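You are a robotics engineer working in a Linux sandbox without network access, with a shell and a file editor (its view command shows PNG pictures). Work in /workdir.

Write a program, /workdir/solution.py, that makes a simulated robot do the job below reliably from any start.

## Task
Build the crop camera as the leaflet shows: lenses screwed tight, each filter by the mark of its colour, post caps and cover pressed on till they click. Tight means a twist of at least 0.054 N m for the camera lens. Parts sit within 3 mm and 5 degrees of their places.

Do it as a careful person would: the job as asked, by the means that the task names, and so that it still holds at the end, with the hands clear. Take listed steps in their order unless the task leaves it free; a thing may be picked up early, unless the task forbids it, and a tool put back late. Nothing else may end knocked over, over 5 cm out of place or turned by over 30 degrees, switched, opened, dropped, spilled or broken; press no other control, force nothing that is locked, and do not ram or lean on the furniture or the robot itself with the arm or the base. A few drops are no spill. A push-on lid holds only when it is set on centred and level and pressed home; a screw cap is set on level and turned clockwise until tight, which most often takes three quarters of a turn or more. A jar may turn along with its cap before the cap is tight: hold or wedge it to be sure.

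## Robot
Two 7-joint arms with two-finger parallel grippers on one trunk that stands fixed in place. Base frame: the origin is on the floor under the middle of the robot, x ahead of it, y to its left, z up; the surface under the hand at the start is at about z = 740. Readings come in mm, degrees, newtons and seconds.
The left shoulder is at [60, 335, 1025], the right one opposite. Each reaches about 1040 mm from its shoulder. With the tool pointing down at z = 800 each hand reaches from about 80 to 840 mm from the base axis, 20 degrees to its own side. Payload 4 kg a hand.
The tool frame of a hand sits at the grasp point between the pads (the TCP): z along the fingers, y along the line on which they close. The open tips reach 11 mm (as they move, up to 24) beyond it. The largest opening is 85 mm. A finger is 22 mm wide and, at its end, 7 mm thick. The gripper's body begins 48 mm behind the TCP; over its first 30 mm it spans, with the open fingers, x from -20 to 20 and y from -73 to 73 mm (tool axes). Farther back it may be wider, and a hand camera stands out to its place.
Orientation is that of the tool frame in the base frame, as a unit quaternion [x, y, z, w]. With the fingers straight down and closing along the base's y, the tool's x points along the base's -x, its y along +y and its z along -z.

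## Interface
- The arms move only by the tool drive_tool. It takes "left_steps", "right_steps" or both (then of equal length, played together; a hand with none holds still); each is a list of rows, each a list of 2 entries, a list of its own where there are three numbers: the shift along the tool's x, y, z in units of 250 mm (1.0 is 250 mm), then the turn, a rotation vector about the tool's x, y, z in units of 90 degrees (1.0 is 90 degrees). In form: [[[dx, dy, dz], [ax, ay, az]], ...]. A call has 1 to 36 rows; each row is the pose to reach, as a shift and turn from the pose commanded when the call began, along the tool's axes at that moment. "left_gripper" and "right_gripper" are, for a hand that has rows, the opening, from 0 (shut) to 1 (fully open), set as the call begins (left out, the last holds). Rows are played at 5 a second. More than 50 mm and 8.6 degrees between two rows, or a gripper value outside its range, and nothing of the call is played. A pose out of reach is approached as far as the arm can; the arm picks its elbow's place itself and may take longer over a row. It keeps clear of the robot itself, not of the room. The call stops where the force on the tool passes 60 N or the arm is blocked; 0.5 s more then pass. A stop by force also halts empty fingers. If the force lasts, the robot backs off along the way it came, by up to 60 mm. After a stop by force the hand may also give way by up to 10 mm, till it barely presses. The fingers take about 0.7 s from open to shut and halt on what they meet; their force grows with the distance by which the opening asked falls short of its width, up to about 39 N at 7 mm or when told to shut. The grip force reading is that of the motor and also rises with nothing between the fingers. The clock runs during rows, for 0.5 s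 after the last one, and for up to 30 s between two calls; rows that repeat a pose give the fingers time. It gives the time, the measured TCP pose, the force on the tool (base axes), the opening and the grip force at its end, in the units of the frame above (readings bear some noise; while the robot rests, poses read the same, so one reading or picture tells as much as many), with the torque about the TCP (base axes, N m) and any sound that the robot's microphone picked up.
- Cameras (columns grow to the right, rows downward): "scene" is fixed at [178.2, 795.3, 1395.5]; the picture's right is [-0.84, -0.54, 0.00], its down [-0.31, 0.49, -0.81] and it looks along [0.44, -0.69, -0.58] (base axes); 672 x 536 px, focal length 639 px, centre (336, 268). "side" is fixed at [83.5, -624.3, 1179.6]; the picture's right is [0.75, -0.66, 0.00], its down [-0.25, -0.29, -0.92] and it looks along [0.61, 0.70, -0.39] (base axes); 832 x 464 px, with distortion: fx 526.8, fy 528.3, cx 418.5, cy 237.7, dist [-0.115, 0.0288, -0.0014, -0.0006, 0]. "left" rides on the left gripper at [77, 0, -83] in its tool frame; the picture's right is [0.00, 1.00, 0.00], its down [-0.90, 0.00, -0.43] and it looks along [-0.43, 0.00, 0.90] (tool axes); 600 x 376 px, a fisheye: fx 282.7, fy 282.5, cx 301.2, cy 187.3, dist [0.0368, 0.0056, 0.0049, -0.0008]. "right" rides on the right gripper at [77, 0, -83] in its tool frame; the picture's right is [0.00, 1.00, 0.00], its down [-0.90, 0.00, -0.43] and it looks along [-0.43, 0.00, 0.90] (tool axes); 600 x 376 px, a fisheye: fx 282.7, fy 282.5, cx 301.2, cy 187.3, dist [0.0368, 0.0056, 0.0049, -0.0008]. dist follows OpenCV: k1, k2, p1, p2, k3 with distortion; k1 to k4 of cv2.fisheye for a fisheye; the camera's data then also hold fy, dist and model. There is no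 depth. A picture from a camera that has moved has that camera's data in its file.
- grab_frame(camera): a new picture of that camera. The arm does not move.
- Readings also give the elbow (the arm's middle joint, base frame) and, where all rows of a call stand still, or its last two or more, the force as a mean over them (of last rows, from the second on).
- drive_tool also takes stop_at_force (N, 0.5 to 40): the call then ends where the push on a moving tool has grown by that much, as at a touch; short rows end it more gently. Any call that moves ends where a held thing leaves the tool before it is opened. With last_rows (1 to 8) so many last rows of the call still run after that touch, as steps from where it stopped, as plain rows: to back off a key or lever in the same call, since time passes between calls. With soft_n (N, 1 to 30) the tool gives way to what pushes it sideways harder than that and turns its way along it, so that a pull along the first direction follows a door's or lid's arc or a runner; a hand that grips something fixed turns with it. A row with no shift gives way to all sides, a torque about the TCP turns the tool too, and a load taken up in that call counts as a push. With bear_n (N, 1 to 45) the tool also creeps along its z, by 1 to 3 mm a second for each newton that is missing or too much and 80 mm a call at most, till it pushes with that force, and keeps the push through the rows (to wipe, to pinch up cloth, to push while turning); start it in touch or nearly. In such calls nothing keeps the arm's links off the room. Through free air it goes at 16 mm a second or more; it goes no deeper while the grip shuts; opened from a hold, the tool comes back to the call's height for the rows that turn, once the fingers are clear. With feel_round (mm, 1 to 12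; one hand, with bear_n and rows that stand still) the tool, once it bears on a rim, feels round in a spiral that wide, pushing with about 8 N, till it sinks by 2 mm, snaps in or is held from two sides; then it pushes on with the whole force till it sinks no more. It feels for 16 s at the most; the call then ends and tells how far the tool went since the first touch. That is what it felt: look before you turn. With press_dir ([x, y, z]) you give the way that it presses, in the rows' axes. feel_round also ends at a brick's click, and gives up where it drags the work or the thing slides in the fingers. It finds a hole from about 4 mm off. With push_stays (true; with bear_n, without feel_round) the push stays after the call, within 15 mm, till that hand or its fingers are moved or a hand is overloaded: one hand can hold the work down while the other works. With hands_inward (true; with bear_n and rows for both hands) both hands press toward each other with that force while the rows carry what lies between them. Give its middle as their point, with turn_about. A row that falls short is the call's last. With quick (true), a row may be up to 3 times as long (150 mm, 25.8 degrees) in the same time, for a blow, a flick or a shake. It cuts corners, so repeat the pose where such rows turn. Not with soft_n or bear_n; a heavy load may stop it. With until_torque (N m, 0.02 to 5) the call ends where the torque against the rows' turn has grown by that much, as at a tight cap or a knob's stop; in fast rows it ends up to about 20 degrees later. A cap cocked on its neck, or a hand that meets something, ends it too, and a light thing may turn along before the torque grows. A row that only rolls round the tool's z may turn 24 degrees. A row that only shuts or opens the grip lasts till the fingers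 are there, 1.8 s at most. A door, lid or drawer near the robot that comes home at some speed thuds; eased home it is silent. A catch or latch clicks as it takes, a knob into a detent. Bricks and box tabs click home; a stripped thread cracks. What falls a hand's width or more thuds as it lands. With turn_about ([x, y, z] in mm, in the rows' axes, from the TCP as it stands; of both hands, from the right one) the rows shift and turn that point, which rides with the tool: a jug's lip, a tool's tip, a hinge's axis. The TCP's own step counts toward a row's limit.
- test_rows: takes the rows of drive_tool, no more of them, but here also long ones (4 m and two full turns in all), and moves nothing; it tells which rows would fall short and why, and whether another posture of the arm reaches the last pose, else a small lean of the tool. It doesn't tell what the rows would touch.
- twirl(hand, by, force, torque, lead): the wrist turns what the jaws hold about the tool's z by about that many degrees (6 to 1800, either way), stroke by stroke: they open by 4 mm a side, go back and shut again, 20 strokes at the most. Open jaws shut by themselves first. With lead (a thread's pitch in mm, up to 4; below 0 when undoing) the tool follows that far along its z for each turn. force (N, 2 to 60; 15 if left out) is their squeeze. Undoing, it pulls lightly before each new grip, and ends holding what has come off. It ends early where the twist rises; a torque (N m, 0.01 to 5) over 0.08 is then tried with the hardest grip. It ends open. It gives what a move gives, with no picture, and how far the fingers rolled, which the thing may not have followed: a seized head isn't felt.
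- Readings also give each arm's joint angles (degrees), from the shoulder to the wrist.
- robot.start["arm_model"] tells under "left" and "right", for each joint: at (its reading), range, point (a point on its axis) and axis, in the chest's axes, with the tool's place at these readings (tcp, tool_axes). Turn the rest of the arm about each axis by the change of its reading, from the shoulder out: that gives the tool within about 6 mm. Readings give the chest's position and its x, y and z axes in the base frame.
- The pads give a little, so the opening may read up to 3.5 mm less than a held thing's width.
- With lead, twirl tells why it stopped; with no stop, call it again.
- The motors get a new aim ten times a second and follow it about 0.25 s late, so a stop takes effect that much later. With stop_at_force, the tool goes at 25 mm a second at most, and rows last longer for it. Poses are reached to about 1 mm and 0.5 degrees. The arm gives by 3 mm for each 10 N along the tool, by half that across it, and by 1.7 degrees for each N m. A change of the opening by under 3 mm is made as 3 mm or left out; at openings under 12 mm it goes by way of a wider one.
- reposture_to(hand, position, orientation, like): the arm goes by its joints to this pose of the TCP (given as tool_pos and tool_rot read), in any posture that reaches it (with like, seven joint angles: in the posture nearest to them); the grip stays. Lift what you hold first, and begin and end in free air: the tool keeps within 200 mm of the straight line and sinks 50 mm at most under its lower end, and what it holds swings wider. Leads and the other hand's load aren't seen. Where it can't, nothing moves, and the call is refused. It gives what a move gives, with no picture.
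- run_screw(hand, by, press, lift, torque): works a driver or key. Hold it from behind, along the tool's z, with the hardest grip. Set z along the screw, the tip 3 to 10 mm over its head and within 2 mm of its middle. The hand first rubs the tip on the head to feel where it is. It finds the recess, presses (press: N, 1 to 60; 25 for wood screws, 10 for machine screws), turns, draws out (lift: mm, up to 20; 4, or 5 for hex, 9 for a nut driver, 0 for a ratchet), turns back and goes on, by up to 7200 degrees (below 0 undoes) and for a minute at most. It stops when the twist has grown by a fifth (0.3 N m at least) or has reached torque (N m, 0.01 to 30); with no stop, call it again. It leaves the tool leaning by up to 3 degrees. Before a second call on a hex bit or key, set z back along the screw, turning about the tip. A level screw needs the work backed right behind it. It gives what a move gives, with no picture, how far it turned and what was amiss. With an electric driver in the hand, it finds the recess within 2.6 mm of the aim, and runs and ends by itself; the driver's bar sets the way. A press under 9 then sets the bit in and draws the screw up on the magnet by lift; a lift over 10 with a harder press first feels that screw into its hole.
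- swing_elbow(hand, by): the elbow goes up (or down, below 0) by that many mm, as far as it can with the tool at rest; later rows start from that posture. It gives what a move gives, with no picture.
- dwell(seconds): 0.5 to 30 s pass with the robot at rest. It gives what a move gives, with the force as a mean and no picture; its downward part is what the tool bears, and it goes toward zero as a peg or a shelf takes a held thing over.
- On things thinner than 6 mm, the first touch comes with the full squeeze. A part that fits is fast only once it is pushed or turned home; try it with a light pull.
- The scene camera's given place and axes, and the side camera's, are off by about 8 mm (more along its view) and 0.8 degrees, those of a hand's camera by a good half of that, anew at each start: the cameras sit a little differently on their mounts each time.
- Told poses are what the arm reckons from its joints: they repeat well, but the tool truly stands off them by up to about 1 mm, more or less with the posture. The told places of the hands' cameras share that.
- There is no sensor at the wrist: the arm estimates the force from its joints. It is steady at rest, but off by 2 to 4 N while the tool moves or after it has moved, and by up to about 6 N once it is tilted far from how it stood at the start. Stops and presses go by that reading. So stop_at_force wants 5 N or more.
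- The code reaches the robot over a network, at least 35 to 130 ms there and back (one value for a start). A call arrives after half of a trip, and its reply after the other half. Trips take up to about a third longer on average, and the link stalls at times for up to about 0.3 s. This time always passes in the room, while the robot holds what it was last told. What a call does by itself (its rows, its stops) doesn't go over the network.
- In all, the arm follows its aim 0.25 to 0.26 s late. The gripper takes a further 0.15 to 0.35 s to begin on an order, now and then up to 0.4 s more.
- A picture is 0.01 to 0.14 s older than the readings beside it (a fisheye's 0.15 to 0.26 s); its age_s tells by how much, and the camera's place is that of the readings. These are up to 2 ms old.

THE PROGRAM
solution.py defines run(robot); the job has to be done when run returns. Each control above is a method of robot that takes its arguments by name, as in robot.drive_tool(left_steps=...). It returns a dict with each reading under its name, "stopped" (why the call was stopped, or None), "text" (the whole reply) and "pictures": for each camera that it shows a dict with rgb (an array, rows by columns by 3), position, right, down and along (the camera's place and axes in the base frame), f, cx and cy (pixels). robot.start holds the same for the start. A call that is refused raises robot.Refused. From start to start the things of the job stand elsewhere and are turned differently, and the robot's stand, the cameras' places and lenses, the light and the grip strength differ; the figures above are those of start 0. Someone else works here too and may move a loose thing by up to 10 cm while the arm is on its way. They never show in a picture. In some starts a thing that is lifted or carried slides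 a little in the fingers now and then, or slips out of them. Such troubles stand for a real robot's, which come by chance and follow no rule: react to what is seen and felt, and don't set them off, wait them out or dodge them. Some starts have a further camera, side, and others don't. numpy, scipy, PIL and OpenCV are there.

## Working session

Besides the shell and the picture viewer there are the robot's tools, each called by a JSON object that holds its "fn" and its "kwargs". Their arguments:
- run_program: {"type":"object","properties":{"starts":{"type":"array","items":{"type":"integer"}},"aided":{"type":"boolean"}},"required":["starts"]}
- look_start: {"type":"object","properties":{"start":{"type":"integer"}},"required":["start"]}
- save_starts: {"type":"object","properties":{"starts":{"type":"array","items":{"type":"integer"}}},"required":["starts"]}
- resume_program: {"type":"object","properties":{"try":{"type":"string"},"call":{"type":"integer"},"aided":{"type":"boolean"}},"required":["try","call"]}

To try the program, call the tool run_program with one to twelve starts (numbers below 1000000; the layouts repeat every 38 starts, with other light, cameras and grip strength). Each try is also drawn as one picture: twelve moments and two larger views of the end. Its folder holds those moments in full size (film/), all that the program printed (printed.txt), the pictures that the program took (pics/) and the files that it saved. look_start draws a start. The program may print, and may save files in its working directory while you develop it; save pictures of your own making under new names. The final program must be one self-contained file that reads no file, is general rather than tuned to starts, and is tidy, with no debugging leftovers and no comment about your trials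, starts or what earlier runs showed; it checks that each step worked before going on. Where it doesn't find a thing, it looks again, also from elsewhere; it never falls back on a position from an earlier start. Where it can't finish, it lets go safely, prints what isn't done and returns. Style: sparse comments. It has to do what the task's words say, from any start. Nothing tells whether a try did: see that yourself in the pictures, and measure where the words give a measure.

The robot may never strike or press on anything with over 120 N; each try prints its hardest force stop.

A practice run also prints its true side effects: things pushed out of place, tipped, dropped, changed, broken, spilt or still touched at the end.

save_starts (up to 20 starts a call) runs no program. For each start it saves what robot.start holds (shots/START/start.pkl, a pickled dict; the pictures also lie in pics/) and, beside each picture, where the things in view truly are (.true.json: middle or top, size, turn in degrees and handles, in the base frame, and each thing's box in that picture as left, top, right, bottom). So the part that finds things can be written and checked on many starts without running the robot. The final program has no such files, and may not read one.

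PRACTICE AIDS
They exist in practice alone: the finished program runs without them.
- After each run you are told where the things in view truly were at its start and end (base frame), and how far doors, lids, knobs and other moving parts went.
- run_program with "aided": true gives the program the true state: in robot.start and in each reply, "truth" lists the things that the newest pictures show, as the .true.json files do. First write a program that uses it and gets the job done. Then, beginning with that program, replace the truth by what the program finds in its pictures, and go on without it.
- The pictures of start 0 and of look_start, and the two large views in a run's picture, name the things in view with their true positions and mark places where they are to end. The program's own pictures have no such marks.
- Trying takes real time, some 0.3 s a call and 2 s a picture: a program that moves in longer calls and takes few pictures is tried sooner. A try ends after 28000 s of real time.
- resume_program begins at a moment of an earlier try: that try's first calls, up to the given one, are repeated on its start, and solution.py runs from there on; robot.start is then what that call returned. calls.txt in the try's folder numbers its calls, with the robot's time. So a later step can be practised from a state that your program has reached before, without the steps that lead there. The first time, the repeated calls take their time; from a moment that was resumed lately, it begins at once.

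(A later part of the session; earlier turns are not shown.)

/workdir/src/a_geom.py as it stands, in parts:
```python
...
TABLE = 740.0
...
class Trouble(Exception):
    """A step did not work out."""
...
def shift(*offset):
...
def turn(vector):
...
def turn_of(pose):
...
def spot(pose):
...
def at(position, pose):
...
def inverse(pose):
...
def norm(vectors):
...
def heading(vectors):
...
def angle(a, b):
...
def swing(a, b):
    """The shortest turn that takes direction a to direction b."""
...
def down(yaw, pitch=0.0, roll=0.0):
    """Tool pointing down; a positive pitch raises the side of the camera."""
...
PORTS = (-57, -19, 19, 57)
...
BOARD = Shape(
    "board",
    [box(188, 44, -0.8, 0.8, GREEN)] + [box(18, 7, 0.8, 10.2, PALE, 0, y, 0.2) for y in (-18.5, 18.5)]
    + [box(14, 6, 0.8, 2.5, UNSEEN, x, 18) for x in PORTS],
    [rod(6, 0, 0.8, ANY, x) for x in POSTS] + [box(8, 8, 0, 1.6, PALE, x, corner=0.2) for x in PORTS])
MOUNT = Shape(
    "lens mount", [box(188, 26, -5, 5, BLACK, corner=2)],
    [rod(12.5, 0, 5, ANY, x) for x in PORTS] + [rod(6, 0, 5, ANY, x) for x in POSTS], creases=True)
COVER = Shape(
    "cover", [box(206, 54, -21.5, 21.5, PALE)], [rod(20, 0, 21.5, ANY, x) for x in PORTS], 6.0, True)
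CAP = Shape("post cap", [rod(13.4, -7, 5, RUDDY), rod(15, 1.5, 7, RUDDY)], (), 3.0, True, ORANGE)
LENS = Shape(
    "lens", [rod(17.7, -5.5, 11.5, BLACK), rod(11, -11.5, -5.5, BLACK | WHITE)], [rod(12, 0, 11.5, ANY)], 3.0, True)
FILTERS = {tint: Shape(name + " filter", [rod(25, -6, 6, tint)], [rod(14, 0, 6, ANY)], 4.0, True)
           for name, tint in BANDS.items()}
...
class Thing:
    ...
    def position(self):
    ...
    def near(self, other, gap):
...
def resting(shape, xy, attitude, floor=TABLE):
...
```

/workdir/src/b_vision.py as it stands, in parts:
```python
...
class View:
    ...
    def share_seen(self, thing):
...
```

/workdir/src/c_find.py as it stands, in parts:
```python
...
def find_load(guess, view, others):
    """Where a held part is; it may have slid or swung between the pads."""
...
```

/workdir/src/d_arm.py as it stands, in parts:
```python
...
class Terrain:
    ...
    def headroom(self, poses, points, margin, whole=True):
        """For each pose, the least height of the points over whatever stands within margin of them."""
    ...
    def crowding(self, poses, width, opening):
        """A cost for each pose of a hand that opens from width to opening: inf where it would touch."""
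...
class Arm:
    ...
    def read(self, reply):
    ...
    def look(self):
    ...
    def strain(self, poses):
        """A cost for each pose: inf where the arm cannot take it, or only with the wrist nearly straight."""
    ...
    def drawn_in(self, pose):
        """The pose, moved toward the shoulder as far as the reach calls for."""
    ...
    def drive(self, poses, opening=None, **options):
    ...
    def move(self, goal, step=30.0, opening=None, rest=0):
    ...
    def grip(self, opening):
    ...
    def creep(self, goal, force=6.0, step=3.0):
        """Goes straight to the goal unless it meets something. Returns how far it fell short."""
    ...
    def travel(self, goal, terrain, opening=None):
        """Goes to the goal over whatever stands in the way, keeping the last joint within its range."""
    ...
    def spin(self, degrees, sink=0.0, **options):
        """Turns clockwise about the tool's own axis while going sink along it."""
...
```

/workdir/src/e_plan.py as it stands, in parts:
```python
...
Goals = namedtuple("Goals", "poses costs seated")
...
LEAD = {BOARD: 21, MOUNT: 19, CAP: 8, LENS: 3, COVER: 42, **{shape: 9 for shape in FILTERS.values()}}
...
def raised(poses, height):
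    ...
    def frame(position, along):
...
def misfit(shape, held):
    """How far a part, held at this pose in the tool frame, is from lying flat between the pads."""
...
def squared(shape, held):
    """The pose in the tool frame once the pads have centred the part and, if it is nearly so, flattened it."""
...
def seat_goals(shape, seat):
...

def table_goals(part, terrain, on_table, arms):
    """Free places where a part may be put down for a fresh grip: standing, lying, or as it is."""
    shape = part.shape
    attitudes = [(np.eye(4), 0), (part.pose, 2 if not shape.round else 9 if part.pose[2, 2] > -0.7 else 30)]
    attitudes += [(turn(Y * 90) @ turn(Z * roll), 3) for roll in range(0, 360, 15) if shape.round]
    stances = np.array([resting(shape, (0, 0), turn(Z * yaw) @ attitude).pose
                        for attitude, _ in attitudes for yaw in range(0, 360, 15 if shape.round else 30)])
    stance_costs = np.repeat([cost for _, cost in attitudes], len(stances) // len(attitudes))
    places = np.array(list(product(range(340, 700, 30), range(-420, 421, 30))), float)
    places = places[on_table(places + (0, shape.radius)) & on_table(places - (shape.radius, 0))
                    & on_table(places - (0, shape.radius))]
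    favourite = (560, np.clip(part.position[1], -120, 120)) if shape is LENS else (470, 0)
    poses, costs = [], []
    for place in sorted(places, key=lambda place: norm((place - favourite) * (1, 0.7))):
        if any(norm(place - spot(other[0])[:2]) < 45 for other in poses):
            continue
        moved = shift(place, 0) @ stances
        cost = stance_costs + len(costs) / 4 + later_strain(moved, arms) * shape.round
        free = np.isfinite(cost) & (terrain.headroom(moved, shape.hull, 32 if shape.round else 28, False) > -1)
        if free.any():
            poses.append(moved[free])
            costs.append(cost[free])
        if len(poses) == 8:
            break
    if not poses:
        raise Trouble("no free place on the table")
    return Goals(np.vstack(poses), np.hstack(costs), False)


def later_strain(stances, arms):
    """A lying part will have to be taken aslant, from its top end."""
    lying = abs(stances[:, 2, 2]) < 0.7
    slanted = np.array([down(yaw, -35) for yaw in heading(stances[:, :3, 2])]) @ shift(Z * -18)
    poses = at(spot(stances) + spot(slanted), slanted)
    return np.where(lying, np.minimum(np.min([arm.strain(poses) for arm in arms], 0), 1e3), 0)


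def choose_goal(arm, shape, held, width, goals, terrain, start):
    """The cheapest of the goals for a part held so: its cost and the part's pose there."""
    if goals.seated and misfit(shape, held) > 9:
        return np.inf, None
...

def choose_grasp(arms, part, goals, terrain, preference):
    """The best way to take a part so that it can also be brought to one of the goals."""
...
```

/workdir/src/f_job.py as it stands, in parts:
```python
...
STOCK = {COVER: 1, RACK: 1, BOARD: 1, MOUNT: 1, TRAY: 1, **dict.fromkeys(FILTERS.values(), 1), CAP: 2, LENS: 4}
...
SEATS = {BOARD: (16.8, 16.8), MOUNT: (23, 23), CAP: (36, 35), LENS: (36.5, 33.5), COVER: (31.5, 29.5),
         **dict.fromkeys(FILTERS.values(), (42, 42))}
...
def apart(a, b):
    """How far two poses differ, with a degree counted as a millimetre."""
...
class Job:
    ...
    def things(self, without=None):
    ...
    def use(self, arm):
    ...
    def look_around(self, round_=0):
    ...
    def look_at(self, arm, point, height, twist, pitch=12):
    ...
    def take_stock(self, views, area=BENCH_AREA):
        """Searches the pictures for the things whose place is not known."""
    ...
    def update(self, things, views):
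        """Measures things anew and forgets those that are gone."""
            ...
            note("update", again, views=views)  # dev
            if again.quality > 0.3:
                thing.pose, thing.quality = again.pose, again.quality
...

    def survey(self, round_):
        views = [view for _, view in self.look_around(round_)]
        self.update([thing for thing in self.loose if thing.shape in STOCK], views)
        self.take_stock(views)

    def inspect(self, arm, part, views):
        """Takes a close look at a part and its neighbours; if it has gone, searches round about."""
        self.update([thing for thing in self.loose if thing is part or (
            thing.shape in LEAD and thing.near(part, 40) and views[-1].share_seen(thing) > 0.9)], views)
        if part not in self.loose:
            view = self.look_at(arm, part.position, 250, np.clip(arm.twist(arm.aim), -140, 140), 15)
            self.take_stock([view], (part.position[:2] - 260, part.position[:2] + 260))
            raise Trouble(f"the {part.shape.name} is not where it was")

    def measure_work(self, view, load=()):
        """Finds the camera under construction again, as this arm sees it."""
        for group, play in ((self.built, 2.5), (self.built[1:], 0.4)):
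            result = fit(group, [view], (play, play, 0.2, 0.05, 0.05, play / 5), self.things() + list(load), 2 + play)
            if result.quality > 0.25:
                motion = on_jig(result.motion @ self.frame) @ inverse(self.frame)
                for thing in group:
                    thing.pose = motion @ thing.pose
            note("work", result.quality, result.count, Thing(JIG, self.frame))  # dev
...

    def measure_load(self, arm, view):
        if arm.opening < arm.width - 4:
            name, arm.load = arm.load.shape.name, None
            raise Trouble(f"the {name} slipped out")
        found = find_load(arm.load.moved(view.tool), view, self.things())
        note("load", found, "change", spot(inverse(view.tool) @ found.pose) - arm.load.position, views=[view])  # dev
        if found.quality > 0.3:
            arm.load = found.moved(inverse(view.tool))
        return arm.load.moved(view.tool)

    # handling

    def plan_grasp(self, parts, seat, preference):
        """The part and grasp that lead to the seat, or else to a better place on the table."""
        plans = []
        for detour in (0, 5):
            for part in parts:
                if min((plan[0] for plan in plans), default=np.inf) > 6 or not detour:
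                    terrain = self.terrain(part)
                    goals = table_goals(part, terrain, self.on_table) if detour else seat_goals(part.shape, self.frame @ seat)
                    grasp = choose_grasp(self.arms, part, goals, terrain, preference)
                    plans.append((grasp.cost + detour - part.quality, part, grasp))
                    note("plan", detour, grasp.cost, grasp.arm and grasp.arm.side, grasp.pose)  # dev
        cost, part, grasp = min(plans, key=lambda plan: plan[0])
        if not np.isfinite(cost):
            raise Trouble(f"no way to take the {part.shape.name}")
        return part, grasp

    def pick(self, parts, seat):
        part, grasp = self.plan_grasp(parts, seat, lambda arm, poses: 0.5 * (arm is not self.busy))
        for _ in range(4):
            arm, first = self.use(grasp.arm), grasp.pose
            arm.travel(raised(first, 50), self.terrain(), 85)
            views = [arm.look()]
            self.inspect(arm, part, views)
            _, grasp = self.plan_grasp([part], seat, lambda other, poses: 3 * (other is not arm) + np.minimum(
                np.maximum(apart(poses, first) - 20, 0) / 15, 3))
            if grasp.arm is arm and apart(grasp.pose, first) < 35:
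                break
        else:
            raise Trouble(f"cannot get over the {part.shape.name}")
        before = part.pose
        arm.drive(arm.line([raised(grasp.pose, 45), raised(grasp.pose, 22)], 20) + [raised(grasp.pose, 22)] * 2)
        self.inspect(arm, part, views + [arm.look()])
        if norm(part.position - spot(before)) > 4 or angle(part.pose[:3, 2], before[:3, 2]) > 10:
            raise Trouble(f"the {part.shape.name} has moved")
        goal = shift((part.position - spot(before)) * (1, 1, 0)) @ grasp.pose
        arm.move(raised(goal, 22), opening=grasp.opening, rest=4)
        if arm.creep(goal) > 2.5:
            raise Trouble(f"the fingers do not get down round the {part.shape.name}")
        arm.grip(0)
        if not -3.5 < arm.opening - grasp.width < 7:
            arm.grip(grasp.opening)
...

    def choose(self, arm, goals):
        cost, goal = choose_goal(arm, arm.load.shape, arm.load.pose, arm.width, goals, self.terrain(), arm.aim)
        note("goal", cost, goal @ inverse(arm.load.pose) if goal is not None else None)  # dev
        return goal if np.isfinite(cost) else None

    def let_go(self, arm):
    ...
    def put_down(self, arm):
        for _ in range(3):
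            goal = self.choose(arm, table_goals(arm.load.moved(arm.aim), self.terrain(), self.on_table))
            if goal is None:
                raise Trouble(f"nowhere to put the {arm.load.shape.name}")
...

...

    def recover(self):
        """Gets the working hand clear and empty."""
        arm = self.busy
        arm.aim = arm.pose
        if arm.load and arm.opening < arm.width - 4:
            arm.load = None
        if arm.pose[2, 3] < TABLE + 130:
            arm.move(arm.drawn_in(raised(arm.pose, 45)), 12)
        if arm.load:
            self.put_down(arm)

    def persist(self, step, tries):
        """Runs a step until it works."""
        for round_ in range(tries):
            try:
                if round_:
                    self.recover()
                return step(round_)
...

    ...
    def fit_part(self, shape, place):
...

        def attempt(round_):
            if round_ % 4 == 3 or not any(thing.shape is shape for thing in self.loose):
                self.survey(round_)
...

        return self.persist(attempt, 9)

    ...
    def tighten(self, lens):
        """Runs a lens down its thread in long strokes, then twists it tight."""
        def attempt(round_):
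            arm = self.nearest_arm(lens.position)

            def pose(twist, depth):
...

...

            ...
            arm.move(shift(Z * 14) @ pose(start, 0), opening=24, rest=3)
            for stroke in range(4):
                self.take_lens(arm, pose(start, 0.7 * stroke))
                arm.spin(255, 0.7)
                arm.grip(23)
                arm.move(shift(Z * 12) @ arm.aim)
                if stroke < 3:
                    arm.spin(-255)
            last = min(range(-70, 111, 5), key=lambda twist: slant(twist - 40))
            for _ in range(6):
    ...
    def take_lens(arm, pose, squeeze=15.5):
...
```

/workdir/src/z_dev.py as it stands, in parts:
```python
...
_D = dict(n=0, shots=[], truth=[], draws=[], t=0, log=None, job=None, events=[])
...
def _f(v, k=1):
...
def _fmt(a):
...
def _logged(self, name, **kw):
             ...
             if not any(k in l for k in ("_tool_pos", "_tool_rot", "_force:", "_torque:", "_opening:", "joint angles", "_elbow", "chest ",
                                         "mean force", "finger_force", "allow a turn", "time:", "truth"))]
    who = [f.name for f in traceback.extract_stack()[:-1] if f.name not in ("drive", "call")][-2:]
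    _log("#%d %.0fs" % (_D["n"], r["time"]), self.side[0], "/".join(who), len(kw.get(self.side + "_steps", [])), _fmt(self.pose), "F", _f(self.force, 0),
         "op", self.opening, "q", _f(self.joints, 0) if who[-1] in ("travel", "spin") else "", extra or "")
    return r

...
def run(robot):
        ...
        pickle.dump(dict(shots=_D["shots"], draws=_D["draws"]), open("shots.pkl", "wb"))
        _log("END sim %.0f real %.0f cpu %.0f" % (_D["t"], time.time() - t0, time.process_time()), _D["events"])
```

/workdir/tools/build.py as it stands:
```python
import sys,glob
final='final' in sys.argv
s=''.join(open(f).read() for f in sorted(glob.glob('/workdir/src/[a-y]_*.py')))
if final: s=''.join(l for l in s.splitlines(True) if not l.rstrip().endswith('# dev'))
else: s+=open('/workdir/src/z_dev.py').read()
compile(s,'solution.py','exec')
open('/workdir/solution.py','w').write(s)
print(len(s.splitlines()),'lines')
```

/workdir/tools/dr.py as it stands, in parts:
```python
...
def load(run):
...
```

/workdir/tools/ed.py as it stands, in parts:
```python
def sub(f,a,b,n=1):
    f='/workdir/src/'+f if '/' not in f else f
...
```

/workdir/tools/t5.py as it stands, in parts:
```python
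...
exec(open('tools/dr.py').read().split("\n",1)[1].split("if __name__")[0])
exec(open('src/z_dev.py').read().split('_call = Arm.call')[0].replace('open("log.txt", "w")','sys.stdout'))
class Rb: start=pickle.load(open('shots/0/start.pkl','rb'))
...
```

```bash
cd /workdir && python3 - <<'E'
exec(open('tools/ed.py').read())
between('e_plan.py','def table_goals','def choose_grasp','''def table_goals(part, terrain, on_table, arms):
    """Free places where a part may be put down for a fresh grip: standing, lying, or as it is."""
    shape = part.shape
    attitudes = [(np.eye(4), 0), (turn(Z * 15), 0), (part.pose, 2 if not shape.round else 9 if part.pose[2, 2] > -0.7 else 30)]
    attitudes += [(turn(Y * 90) @ turn(Z * roll), 3) for roll in range(0, 360, 15) if shape.round]
    stances = np.array([resting(shape, (0, 0), turn(Z * yaw) @ attitude).pose
                        for attitude, _ in attitudes for yaw in range(0, 360, 30)])
    stance_costs = np.repeat([cost for _, cost in attitudes], 12)
    places = np.array(list(product(range(340, 700, 30), range(-420, 421, 30))), float)
    places = places[on_table(places + (0, shape.radius)) & on_table(places - (shape.radius, 0))
                    & on_table(places - (0, shape.radius))]
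    favourite = (550, np.clip(part.position[1], -120, 120)) if shape.round else (470, 0)
    poses, costs = [], []
    for place in sorted(places, key=lambda place: norm((place - favourite) * (1, 0.7))):
        moved = shift(place, 0) @ stances
        if any(norm(place - spot(other[0])[:2]) < 45 for other in poses) or terrain.headroom(
                moved[0], np.zeros((1, 3)), 32, False) < -shape.bottom - 1:
            continue
        cost = stance_costs + len(costs) / 4 + later_strain(moved, arms)
        free = np.isfinite(cost) & (terrain.headroom(moved, shape.hull, 32, False) > -1)
        if free.any():
            poses.append(moved[free])
            costs.append(cost[free])
        if len(poses) == 8:
            break
    if not poses:
        raise Trouble("no free place on the table")
    return Goals(np.vstack(poses), np.hstack(costs), False)


def later_strain(stances, arms):
    """A lying part will have to be taken aslant, from its top end."""
    slanted = stances @ swing(Z, Z) if False else np.array([down(yaw, 40) for yaw in heading(stances[:, :3, 2])])
    poses = at(spot(stances) - 18 * slanted[:, :3, 2], slanted)
    return np.where(abs(stances[:, 2, 2]) < 0.7, np.min([arm.strain(poses) for arm in arms], 0), 0)


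def choose_goal(arm, shape, held, width, goals, terrain, start):
    """The cheapest of the goals for a part held so: its cost and the part's pose there."""
    if goals.seated and misfit(shape, held) > 9:
        return np.inf, None
    tools = goals.poses @ inverse(held)
    tilt = angle(tools[:, :3, 2], -Z)
    hover = shift(Z * (LEAD[shape] + 22 if goals.seated else 20)) @ tools
    costs = (goals.costs + arm.strain(tools) + arm.strain(hover) + np.where(tilt < 80, tilt / 40, np.inf)
             + abs(arm.twist(tools) - arm.twist(start)) / 200)
    best = np.inf, None
    for batch in np.array_split(costs.argsort(), len(costs) // 40 + 1):
        if costs[batch[0]] >= best[0]:
            break
        totals = costs[batch] + terrain.crowding(tools[batch], round(width), round(width) + (6 if width < 40 else 12))
        if totals.min() < best[0]:
            best = totals.min(), goals.poses[batch[totals.argmin()]]
    return best


''')
sub('e_plan.py','stances @ swing(Z, Z) if False else ','')
between('f_job.py','    def survey(self','    def measure_work','''    def survey(self, round_):
        views = [view for _, view in self.look_around(round_)]
        self.update([thing for thing in self.loose if thing.shape in STOCK], views)
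        self.take_stock(views)

    def search(self, arm, point):
        """Looks round a point from two sides for whatever is missing."""
        twist = np.clip(arm.twist(arm.aim), -140, 140)
        views = [self.look_at(arm, point, 240, turned, 15) for turned in (twist, twist - np.copysign(100, twist))]
        self.update([thing for thing in self.loose if thing.shape in LEAD and norm(thing.position - point) < 160
                     and max(view.share_seen(thing) for view in views) > 0.9], views)
        self.take_stock(views, (point[:2] - 280, point[:2] + 280))

    def inspect(self, arm, part, views):
        """Takes a close look at a part and its neighbours; if it has gone, searches round about."""
        self.update([thing for thing in self.loose if thing is part or (
            thing.shape in LEAD and thing.near(part, 40) and views[0].share_seen(thing) > 0.9)], views)
        if part not in self.loose:
            self.search(arm, part.position)
            raise Trouble(f"the {part.shape.name} is not where it was")

''')
sub('f_job.py','if again.quality > 0.3:','if again.quality > 0.25:')
between('f_job.py','    def measure_load','    # handling','''    def measure_load(self, arm, view):
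        if arm.opening < arm.width - 4:
            raise Trouble(f"the {arm.load.shape.name} slipped out")
        found = find_load(arm.load.moved(view.tool), view, self.things())
        note("load", found, "change", spot(inverse(view.tool) @ found.pose) - arm.load.position, views=[view])  # dev
        if found.quality > 0.3:
            arm.load = found.moved(inverse(view.tool))
        return arm.load.moved(view.tool)

''')
between('f_job.py','    def plan_grasp','    def choose(self','''    def plan_grasp(self, parts, seat, preference):
        """The part and grasp that lead to the seat, or else to a better place on the table."""
        plans = []
        for detour, part in product((0, 5), parts):
            if min((plan[0] for plan in plans), default=np.inf) > 6 or not detour:
                terrain = self.terrain(part)
                goals = (table_goals(part, terrain, self.on_table, self.arms) if detour
                         else seat_goals(part.shape, self.frame @ seat))
                grasp = choose_grasp(self.arms, part, goals, terrain, preference)
                plans.append((grasp.cost + detour - part.quality, part, grasp))
                note("plan", detour, grasp.cost, grasp.arm and grasp.arm.side, grasp.pose)  # dev
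        cost, part, grasp = min(plans, key=lambda plan: plan[0])
        if not np.isfinite(cost):
            self.loose = [thing for thing in self.loose if thing not in parts]
            raise Trouble(f"no way to take the {part.shape.name}")
        return part, grasp

    def approach(self, parts, seat):
        """Brings a hand over one of the parts, having looked at that part from two places."""
        part, grasp = self.plan_grasp(parts, seat, lambda arm, poses: 0.5 * (arm is not self.busy))
        arm = self.use(grasp.arm)
        twist = np.clip(arm.twist(grasp.pose), -140, 140)
        views = [self.look_at(arm, part.position, 145 if part.shape.round else 190, twist, 15)]
        self.inspect(arm, part, views)
        for _ in range(4):
            first = grasp
            _, grasp = self.plan_grasp([part], seat, lambda other, poses: 3 * (other is not first.arm) + np.minimum(
                np.maximum(apart(poses, first.pose) - 20, 0) / 15, 3))
            before, arm = part.pose, self.use(grasp.arm)
            arm.travel(raised(grasp.pose, 32), self.terrain(), 85)
            self.inspect(arm, part, [arm.look()] + views)
            if norm(part.position - spot(before)) < 3 and angle(part.pose[:3, 2], before[:3, 2]) < 7:
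                pivot = swing(before[:3, 2], part.pose[:3, 2]) if part.shape.round else part.pose @ inverse(before)
                motion = turn(Z * turn_of(pivot)[2]) @ shift(-spot(before))
                return part, grasp._replace(pose=shift(part.position[:2], before[2, 3]) @ motion @ grasp.pose)
        raise Trouble(f"cannot get over the {part.shape.name}")

    def pick(self, parts, seat):
        part, (_, arm, goal, width, opening) = self.approach(parts, seat)
        arm.move(raised(goal, 22), opening=opening, rest=4)
        if arm.creep(goal) > 2.5:
            raise Trouble(f"the fingers do not get down round the {part.shape.name}")
        arm.grip(0)
        if not -3.5 < arm.opening - width < 7:
            arm.grip(opening)
            raise Trouble(f"the {part.shape.name} is not in the fingers")
        self.loose.remove(part)
        arm.load, arm.width = Thing(part.shape, squared(part.shape, inverse(arm.pose) @ part.pose)), width
        arm.drive([raised(goal, height) for height in (4, 9, 16, 26, 38, 38, 38)])
        self.measure_load(arm, arm.look())
        return arm

''')
sub('f_job.py','self.terrain(), self.on_table))\n            if goal is None','self.terrain(), self.on_table, self.arms))\n            if goal is None')
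sub('f_job.py','''        return goal if np.isfinite(cost) else None
''','''        return goal
''')
between('f_job.py','    def recover(self','    def persist','''    def recover(self):
        """Gets the working hand clear and empty, and looks for what it may have lost."""
        arm = self.busy
        arm.aim = arm.pose
        lost = arm.load and arm.opening < arm.width - 4
        if lost:
            lost, arm.load = arm.load.moved(arm.pose), None
        if not arm.load:
            arm.grip(arm.opening + 6)
        if arm.pose[2, 3] < TABLE + 110:
            arm.move(arm.drawn_in(raised(arm.pose, 40)), 12)
        if arm.load:
            self.put_down(arm)
        if lost:
            self.search(arm, np.r_[lost.position[:2], TABLE])

''')
sub('f_job.py','''            if round_ % 4 == 3 or not any(thing.shape is shape for thing in self.loose):''','''            known = sum(thing.shape is shape for thing in self.things())
            if round_ % 5 == 4 or round_ and known < STOCK[shape] or all(thing.shape is not shape for thing in self.loose):''')
sub('f_job.py','return self.persist(attempt, 9)','return self.persist(attempt, 12)')
sub('f_job.py','''            for stroke in range(4):
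                self.take_lens(arm, pose(start, 0.7 * stroke))
                arm.spin(255, 0.7)
                arm.grip(23)
                arm.move(shift(Z * 12) @ arm.aim)
                if stroke < 3:
                    arm.spin(-255)
''','''            while strokes:
                self.take_lens(arm, pose(start, 0.7 * strokes.pop(0)))
                if arm.spin(255, 0.7, until_torque=0.15):
                    strokes.clear()
                arm.grip(23)
                arm.move(shift(Z * 12) @ arm.aim)
                if strokes:
                    arm.spin(-255)
''')
sub('f_job.py','''        """Runs a lens down its thread in long strokes, then twists it tight."""
''','''        """Runs a lens down its thread in long strokes, then twists it tight."""
        strokes = [0, 1, 2, 3]

''')
sub('z_dev.py','''"mean force", "finger_force", "allow a turn", "time:", "truth"))]''','''"mean force", "finger_force", "allow a turn", "time:", "truth", "so far"))]
    _D["low"] = min(_D.get("low", 9999), self.elbow[2])''')
sub('z_dev.py','''"q", _f(self.joints, 0) if who[-1] in ("travel", "spin") else "", extra or "")''','''"q %s e%.0f" % (_f(self.joints, 0), self.elbow[2]) if who[-1] in ("travel", "spin") else "",
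         "T%.2f" % r[self.side + "_torque"][2] if who[-1] == "spin" or name == "twirl" else "", extra or "")''')
sub('z_dev.py','("drive", "call")','("drive", "call", "play")')
sub('z_dev.py','''"END sim %.0f real %.0f cpu %.0f" % (_D["t"], time.time() - t0, time.process_time())''','''"END sim %.0f real %.0f cpu %.0f elbow %.0f" % (_D["t"], time.time() - t0, time.process_time(), _D.get("low", 0))''')
E
grep -n "as was asked\|torque" runs/00[5-9]*/printed.txt runs/01[0-2]*/printed.txt 2>/dev/null | grep -i "stop" | head -8
cat > tools/t7.py <<'E'
exec(open('tools/t5.py').read().split("\nif __name__")[0])
_n=note
def note(*a,**k):
    if a[0]!='stock' and a[2]<1e9: _n(*a)
for r in sys.argv[1:]:
    job,V,T=setup(r);job.take_stock(V);print('==',r)
    for sh,pl in[(BOARD,0),(MOUNT,0),(CAP,-86),(CAP,86)]+[(LENS,p) for p in PORTS]+list(zip(FILTERS.values(),PORTS))+[(COVER,0)]:
        t0=time.time();seat=shift(pl,0,SEATS[sh][0]);ps=[t for t in job.loose if t.shape is sh]
        if not ps: continue
        N=note;note=lambda *a,**k:None
        part,g=job.plan_grasp(ps,seat,lambda a,p:0);note=N
        held=squared(sh,inverse(g.pose)@part.pose);ter=job.terrain(part)
        c,goal=choose_goal(g.arm,sh,held,g.width,seat_goals(sh,job.frame@seat),ter,g.pose);how='seat'
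        if goal is None: c,goal=choose_goal(g.arm,sh,held,g.width,table_goals(part,ter,job.on_table,job.arms),ter,g.pose);how='table t%.0f'%angle(goal[:3,2],Z)
        if sh in(LENS,COVER) or how!='seat': print(sh.name,'%.1fs %.1f'%(time.time()-t0,g.cost),g.arm.side,_fmt(g.pose),how,_fmt(goal@inverse(held)))
        job.loose.remove(part);job.built.append(Thing(sh,job.frame@seat))
E
python3 tools/t7.py 013_start39 013_start40 013_start41 > /tmp/a.txt 2>&1 & python3 tools/t7.py 016_start0 016_start4 016_start6 > /tmp/b.txt 2>&1; wait; cat /tmp/a.txt /tmp/b.txt
```

```text
== 013_start39
lens 3.6s 7.2 right [622.8,-251.0,768.5 yaw 153 tilt 22 roll -0] seat [659.8,-13.0,799.7 yaw -90 tilt 68 roll 0]
lens 2.8s 8.4 right [778.1,-431.1,766.5 yaw -116 tilt 50 roll 0] seat [665.9,-47.9,805.0 yaw 110 tilt 40 roll -0]
lens 1.6s 3.8 right [716.5,-386.7,766.8 yaw 154 tilt 0 roll 0] table t90 [551.5,-32.6,766.8 yaw -60 tilt 0 roll -0]
lens 0.9s 5.5 right [717.8,-201.2,769.8 yaw -90 tilt 0 roll -0] table t90 [550.0,-30.0,769.8 yaw -120 tilt 0 roll -0]
cover 1.6s 3.9 right [787.4,-212.1,779.0 yaw 96 tilt 6 roll -6] seat [659.8,-50.1,798.6 yaw 90 tilt 0 roll 0]
== 013_start40
lens 3.8s 7.2 right [659.2,-422.4,768.5 yaw 134 tilt 22 roll -0] seat [610.5,35.7,799.7 yaw -90 tilt 68 roll 0]
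lens 2.7s 8.0 right [670.8,-185.0,768.5 yaw 93 tilt 22 roll 0] seat [620.2,0.3,799.7 yaw -60 tilt 68 roll 0]
lens 1.8s 3.8 right [524.7,-336.6,766.8 yaw -40 tilt 0 roll -0] table t90 [492.6,-118.5,766.8 yaw -150 tilt 0 roll -0]
lens 0.9s 7.0 right [580.1,-228.7,770.7 yaw -180 tilt 12 roll 0] table t90 [487.4,-121.6,769.8 yaw -150 tilt 0 roll -0]
cover 3.1s 0.3 right [746.5,-330.4,779.5 yaw 109 tilt 0 roll -0] seat [610.3,-1.5,798.5 yaw 90 tilt 0 roll 0]
== 013_start41
lens mount 0.8s 18.0 left [764.3,225.5,766.2 yaw 49 tilt 0 roll 0] table t30 [386.4,14.7,767.1 yaw -11 tilt 0 roll 0]
lens 1.6s 4.9 right [702.6,-248.4,778.3 yaw 180 tilt 15 roll -0] seat [705.1,99.3,809.5 yaw -130 tilt 15 roll 0]
lens 1.1s 4.1 right [712.2,-204.4,777.9 yaw 150 tilt 15 roll 0] seat [711.2,68.6,809.0 yaw -120 tilt 15 roll -0]
lens 1.5s 7.8 left [618.5,10.6,768.2 yaw 168 tilt 15 roll -0] seat [693.9,20.2,796.9 yaw -150 tilt 75 roll 0]
lens 0.7s 9.8 right [686.6,-348.0,768.9 yaw 36 tilt 15 roll 0] seat [710.9,-28.3,800.1 yaw -90 tilt 75 roll 0]
cover 2.2s 2.8 right [782.6,-241.4,778.9 yaw -95 tilt 22 roll 0] seat [710.8,45.2,797.8 yaw -90 tilt 22 roll -0]
== 016_start0
lens 2.1s 4.0 left [609.6,-148.4,777.2 yaw 105 tilt 8 roll -0] seat [610.1,206.5,808.3 yaw 125 tilt 8 roll 0]
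lens 1.5s 6.1 left [539.1,-64.9,768.2 yaw -120 tilt 15 roll 0] seat [595.0,156.1,796.9 yaw -140 tilt 75 roll 0]
lens 1.9s 8.0 right [664.8,-105.0,768.7 yaw -121 tilt 15 roll 0] seat [590.7,134.1,796.9 yaw 170 tilt 75 roll 0]
lens 0.9s 11.4 left [608.5,-15.9,767.0 yaw 65 tilt 40 roll 0] seat [610.0,111.1,804.0 yaw 90 tilt 50 roll 0]
cover 2.0s 9.2 left [811.7,-95.6,777.2 yaw 105 tilt 40 roll -6] seat [610.0,231.1,796.2 yaw 90 tilt 40 roll 0]
== 016_start4
board 0.3s 7.4 left [755.6,136.9,767.6 yaw 171 tilt 7 roll 0] table t0 [465.5,20.7,767.7 yaw 75 tilt 8 roll -0]
lens 3.0s 7.2 right [637.2,-386.9,768.6 yaw 148 tilt 22 roll -0] seat [659.8,-13.0,799.7 yaw -90 tilt 68 roll 0]
lens 2.1s 3.3 right [696.1,-284.3,766.9 yaw -162 tilt 0 roll 0] table t90 [551.5,-57.4,766.8 yaw -120 tilt 0 roll 0]
lens 1.6s 3.5 right [623.3,-337.6,766.7 yaw 170 tilt 0 roll 0] table t90 [551.5,-122.6,766.8 yaw -60 tilt 0 roll -0]
lens 0.8s 4.0 right [755.1,-508.1,768.1 yaw 163 tilt 8 roll 0] table t90 [550.1,-120.2,768.1 yaw 120 tilt 8 roll 0]
cover 0.8s 3.2 right [871.3,-355.8,779.0 yaw 177 tilt 22 roll 0] seat [659.7,-78.9,797.8 yaw -90 tilt 22 roll 0]
== 016_start6
lens 1.8s 4.0 left [657.8,-106.6,778.2 yaw 135 tilt 8 roll -0] seat [659.6,158.8,809.4 yaw 115 tilt 8 roll 0]
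lens 1.1s 4.5 right [662.5,-154.4,778.6 yaw -30 tilt 15 roll 0] seat [660.3,115.6,809.7 yaw -100 tilt 15 roll -0]
lens 1.8s 3.0 right [613.5,-289.8,769.8 yaw 103 tilt 0 roll -0] table t90 [551.5,-122.6,769.8 yaw 120 tilt 0 roll -0]
lens 0.8s 7.2 right [619.5,-166.4,766.5 yaw -27 tilt 0 roll 0] table t90 [544.8,-117.0,766.6 yaw -30 tilt 0 roll -0]
cover 2.5s 1.6 right [781.9,-131.8,779.4 yaw 69 tilt 15 roll -0] seat [660.6,96.5,798.2 yaw 90 tilt 15 roll -0]
```

```bash
cd /workdir && python3 tools/build.py
```

```text
1703 lines
```

{"fn": "run_program", "kwargs": {"starts": [0,4,15], "aided": true}}

```text
start 0: the program ran to its end; ended at 1140 s after 624 calls; force stops 0; side effects: none; picture: runs/017_start0/film.png
truly, at the start (base frame, mm): four-sensor board middle [489.0, 300.0, 745.0], turned -79.0 degrees; lens mount middle [703.0, 432.0, 751.0], turned -140.0 degrees; band filter middle [383.0, -147.0, 746.0], turned -127.0 degrees; band filter middle [513.0, 54.0, 746.0], turned 7.0 degrees; band filter middle [413.0, -228.0, 746.0], turned -161.0 degrees; band filter middle [468.0, -50.0, 746.0], turned -84.0 degrees; camera lens middle [616.0, 3.0, 751.0], turned -66.0 degrees; camera lens middle [659.0, -113.0, 749.0], turned -122.0 degrees; camera lens middle [610.0, -148.0, 754.0], turned -90.0 degrees; camera lens middle [534.0, -74.0, 749.0], turned -120.0 degrees; post cap middle [536.0, 161.0, 747.0], turned 108.0 degrees; post cap middle [468.0, 145.0, 747.0], turned 137.0 degrees; camera cover middle [836.0, -173.0, 762.0], turned 107.0 degrees; camera back middle [610.0, 150.0, 767.0], turned -90.0 degrees
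truly, at the end (base frame, mm): four-sensor board middle [611.0, 150.0, 770.0], turned -90.0 degrees; lens mount middle [610.0, 151.0, 772.0], turned -90.0 degrees; band filter middle [383.0, -147.0, 746.0], turned -127.0 degrees; band filter middle [513.0, 54.0, 746.0], turned 7.0 degrees; band filter middle [413.0, -228.0, 746.0], turned -161.0 degrees; band filter middle [468.0, -50.0, 746.0], turned -84.0 degrees; camera lens middle [610.0, 94.0, 782.0], turned -66.0 degrees; camera lens middle [610.0, 132.0, 782.0], turned 176.0 degrees; camera lens middle [610.0, 208.0, 782.0], turned -68.0 degrees; camera lens middle [610.0, 170.0, 782.0], turned -139.0 degrees; post cap middle [610.0, 236.0, 784.0], turned 118.0 degrees; post cap middle [610.0, 64.0, 784.0], turned 136.0 degrees; camera cover middle [836.0, -173.0, 762.0], turned 107.0 degrees
Stopped: a lens does not come tight. Not done: lenses, filters, cover.

start 4: the program ran to its end; ended at 773 s after 451 calls; force stops 0; side effects: none; picture: runs/017_start4/film.png
truly, at the start (base frame, mm): four-sensor board middle [777.0, 133.0, 745.0], turned 81.0 degrees; lens mount middle [491.0, 132.0, 745.0], turned 129.0 degrees; band filter middle [512.0, -319.0, 746.0], turned -63.0 degrees; band filter middle [499.0, -162.0, 746.0], turned -77.0 degrees; band filter middle [674.0, -521.0, 746.0], turned -130.0 degrees; band filter middle [491.0, -211.0, 746.0], turned -87.0 degrees; camera lens middle [693.0, -285.0, 749.0], turned -159.0 degrees; camera lens middle [627.0, -339.0, 749.0], turned -9.0 degrees; camera lens middle [626.0, -380.0, 749.0], turned 145.0 degrees; camera lens middle [755.0, -507.0, 749.0], turned 157.0 degrees; post cap middle [539.0, -95.0, 747.0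], turned -117.0 degrees; post cap middle [561.0, -137.0, 747.0], turned -71.0 degrees; camera cover middle [900.0, -358.0, 762.0], turned -3.0 degrees; camera back middle [660.0, -50.0, 767.0], turned -90.0 degrees
truly, at the end (base frame, mm): four-sensor board middle [660.0, -51.0, 770.0], turned -90.0 degrees; lens mount middle [660.0, -50.0, 772.0], turned 90.0 degrees; band filter middle [512.0, -319.0, 746.0], turned -63.0 degrees; band filter middle [499.0, -162.0, 746.0], turned -77.0 degrees; band filter middle [674.0, -521.0, 746.0], turned -130.0 degrees; band filter middle [491.0, -211.0, 746.0], turned -87.0 degrees; camera lens middle [693.0, -285.0, 749.0], turned -159.0 degrees; camera lens middle [551.0, -120.0, 749.0], turned 30.0 degrees; camera lens middle [626.0, -380.0, 749.0], turned 145.0 degrees; camera lens middle [660.0, 7.0, 782.0], turned -97.0 degrees; post cap middle [660.0, -136.0, 784.0], turned -133.0 degrees; post cap middle [660.0, 36.0, 784.0], turned -63.0 degrees; camera cover middle [900.0, -358.0, 762.0], turned -3.0 degrees
solution.py:1033: RuntimeWarning: invalid value encountered in arcsin
  return np.degrees(np.arcsin(abs(held[1, 2]))) if shape.round else np.degrees(np.arccos(min(abs(held[1, 1]), 1)))
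Stopped: the lens does not go in with this grip. Not done: lenses, filters, cover.

start 15: the program ran to its end; ended at 1251 s after 693 calls; force stops 0; side effects: none; picture: runs/017_start15/film.png
truly, at the start (base frame, mm): four-sensor board middle [559.0, 366.0, 749.0], turned 163.0 degrees; lens mount middle [774.0, 384.0, 745.0], turned -86.0 degrees; band filter middle [403.0, -110.0, 746.0], turned 147.0 degrees; band filter middle [571.0, -41.0, 746.0], turned -149.0 degrees; band filter middle [593.0, -212.0, 746.0], turned 92.0 degrees; band filter middle [493.0, -177.0, 746.0], turned -175.0 degrees; camera lens middle [660.0, -158.0, 754.0], turned -90.0 degrees; camera lens middle [660.0, -203.0, 754.0], turned -90.0 degrees; camera lens middle [660.0, -248.0, 754.0], turned -90.0 degrees; camera lens middle [613.0, -319.0, 749.0], turned -143.0 degrees; post cap middle [459.0, 115.0, 747.0], turned -99.0 degrees; post cap middle [583.0, 174.0, 747.0], turned 24.0 degrees; camera cover middle [833.0, -254.0, 762.0], turned 116.0 degrees; camera back middle [660.0, 50.0, 767.0], turned -90.0 degrees
truly, at the end (base frame, mm): 
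Stopped: the yellow filter does not go in with this grip. Not done: filters, cover.
```

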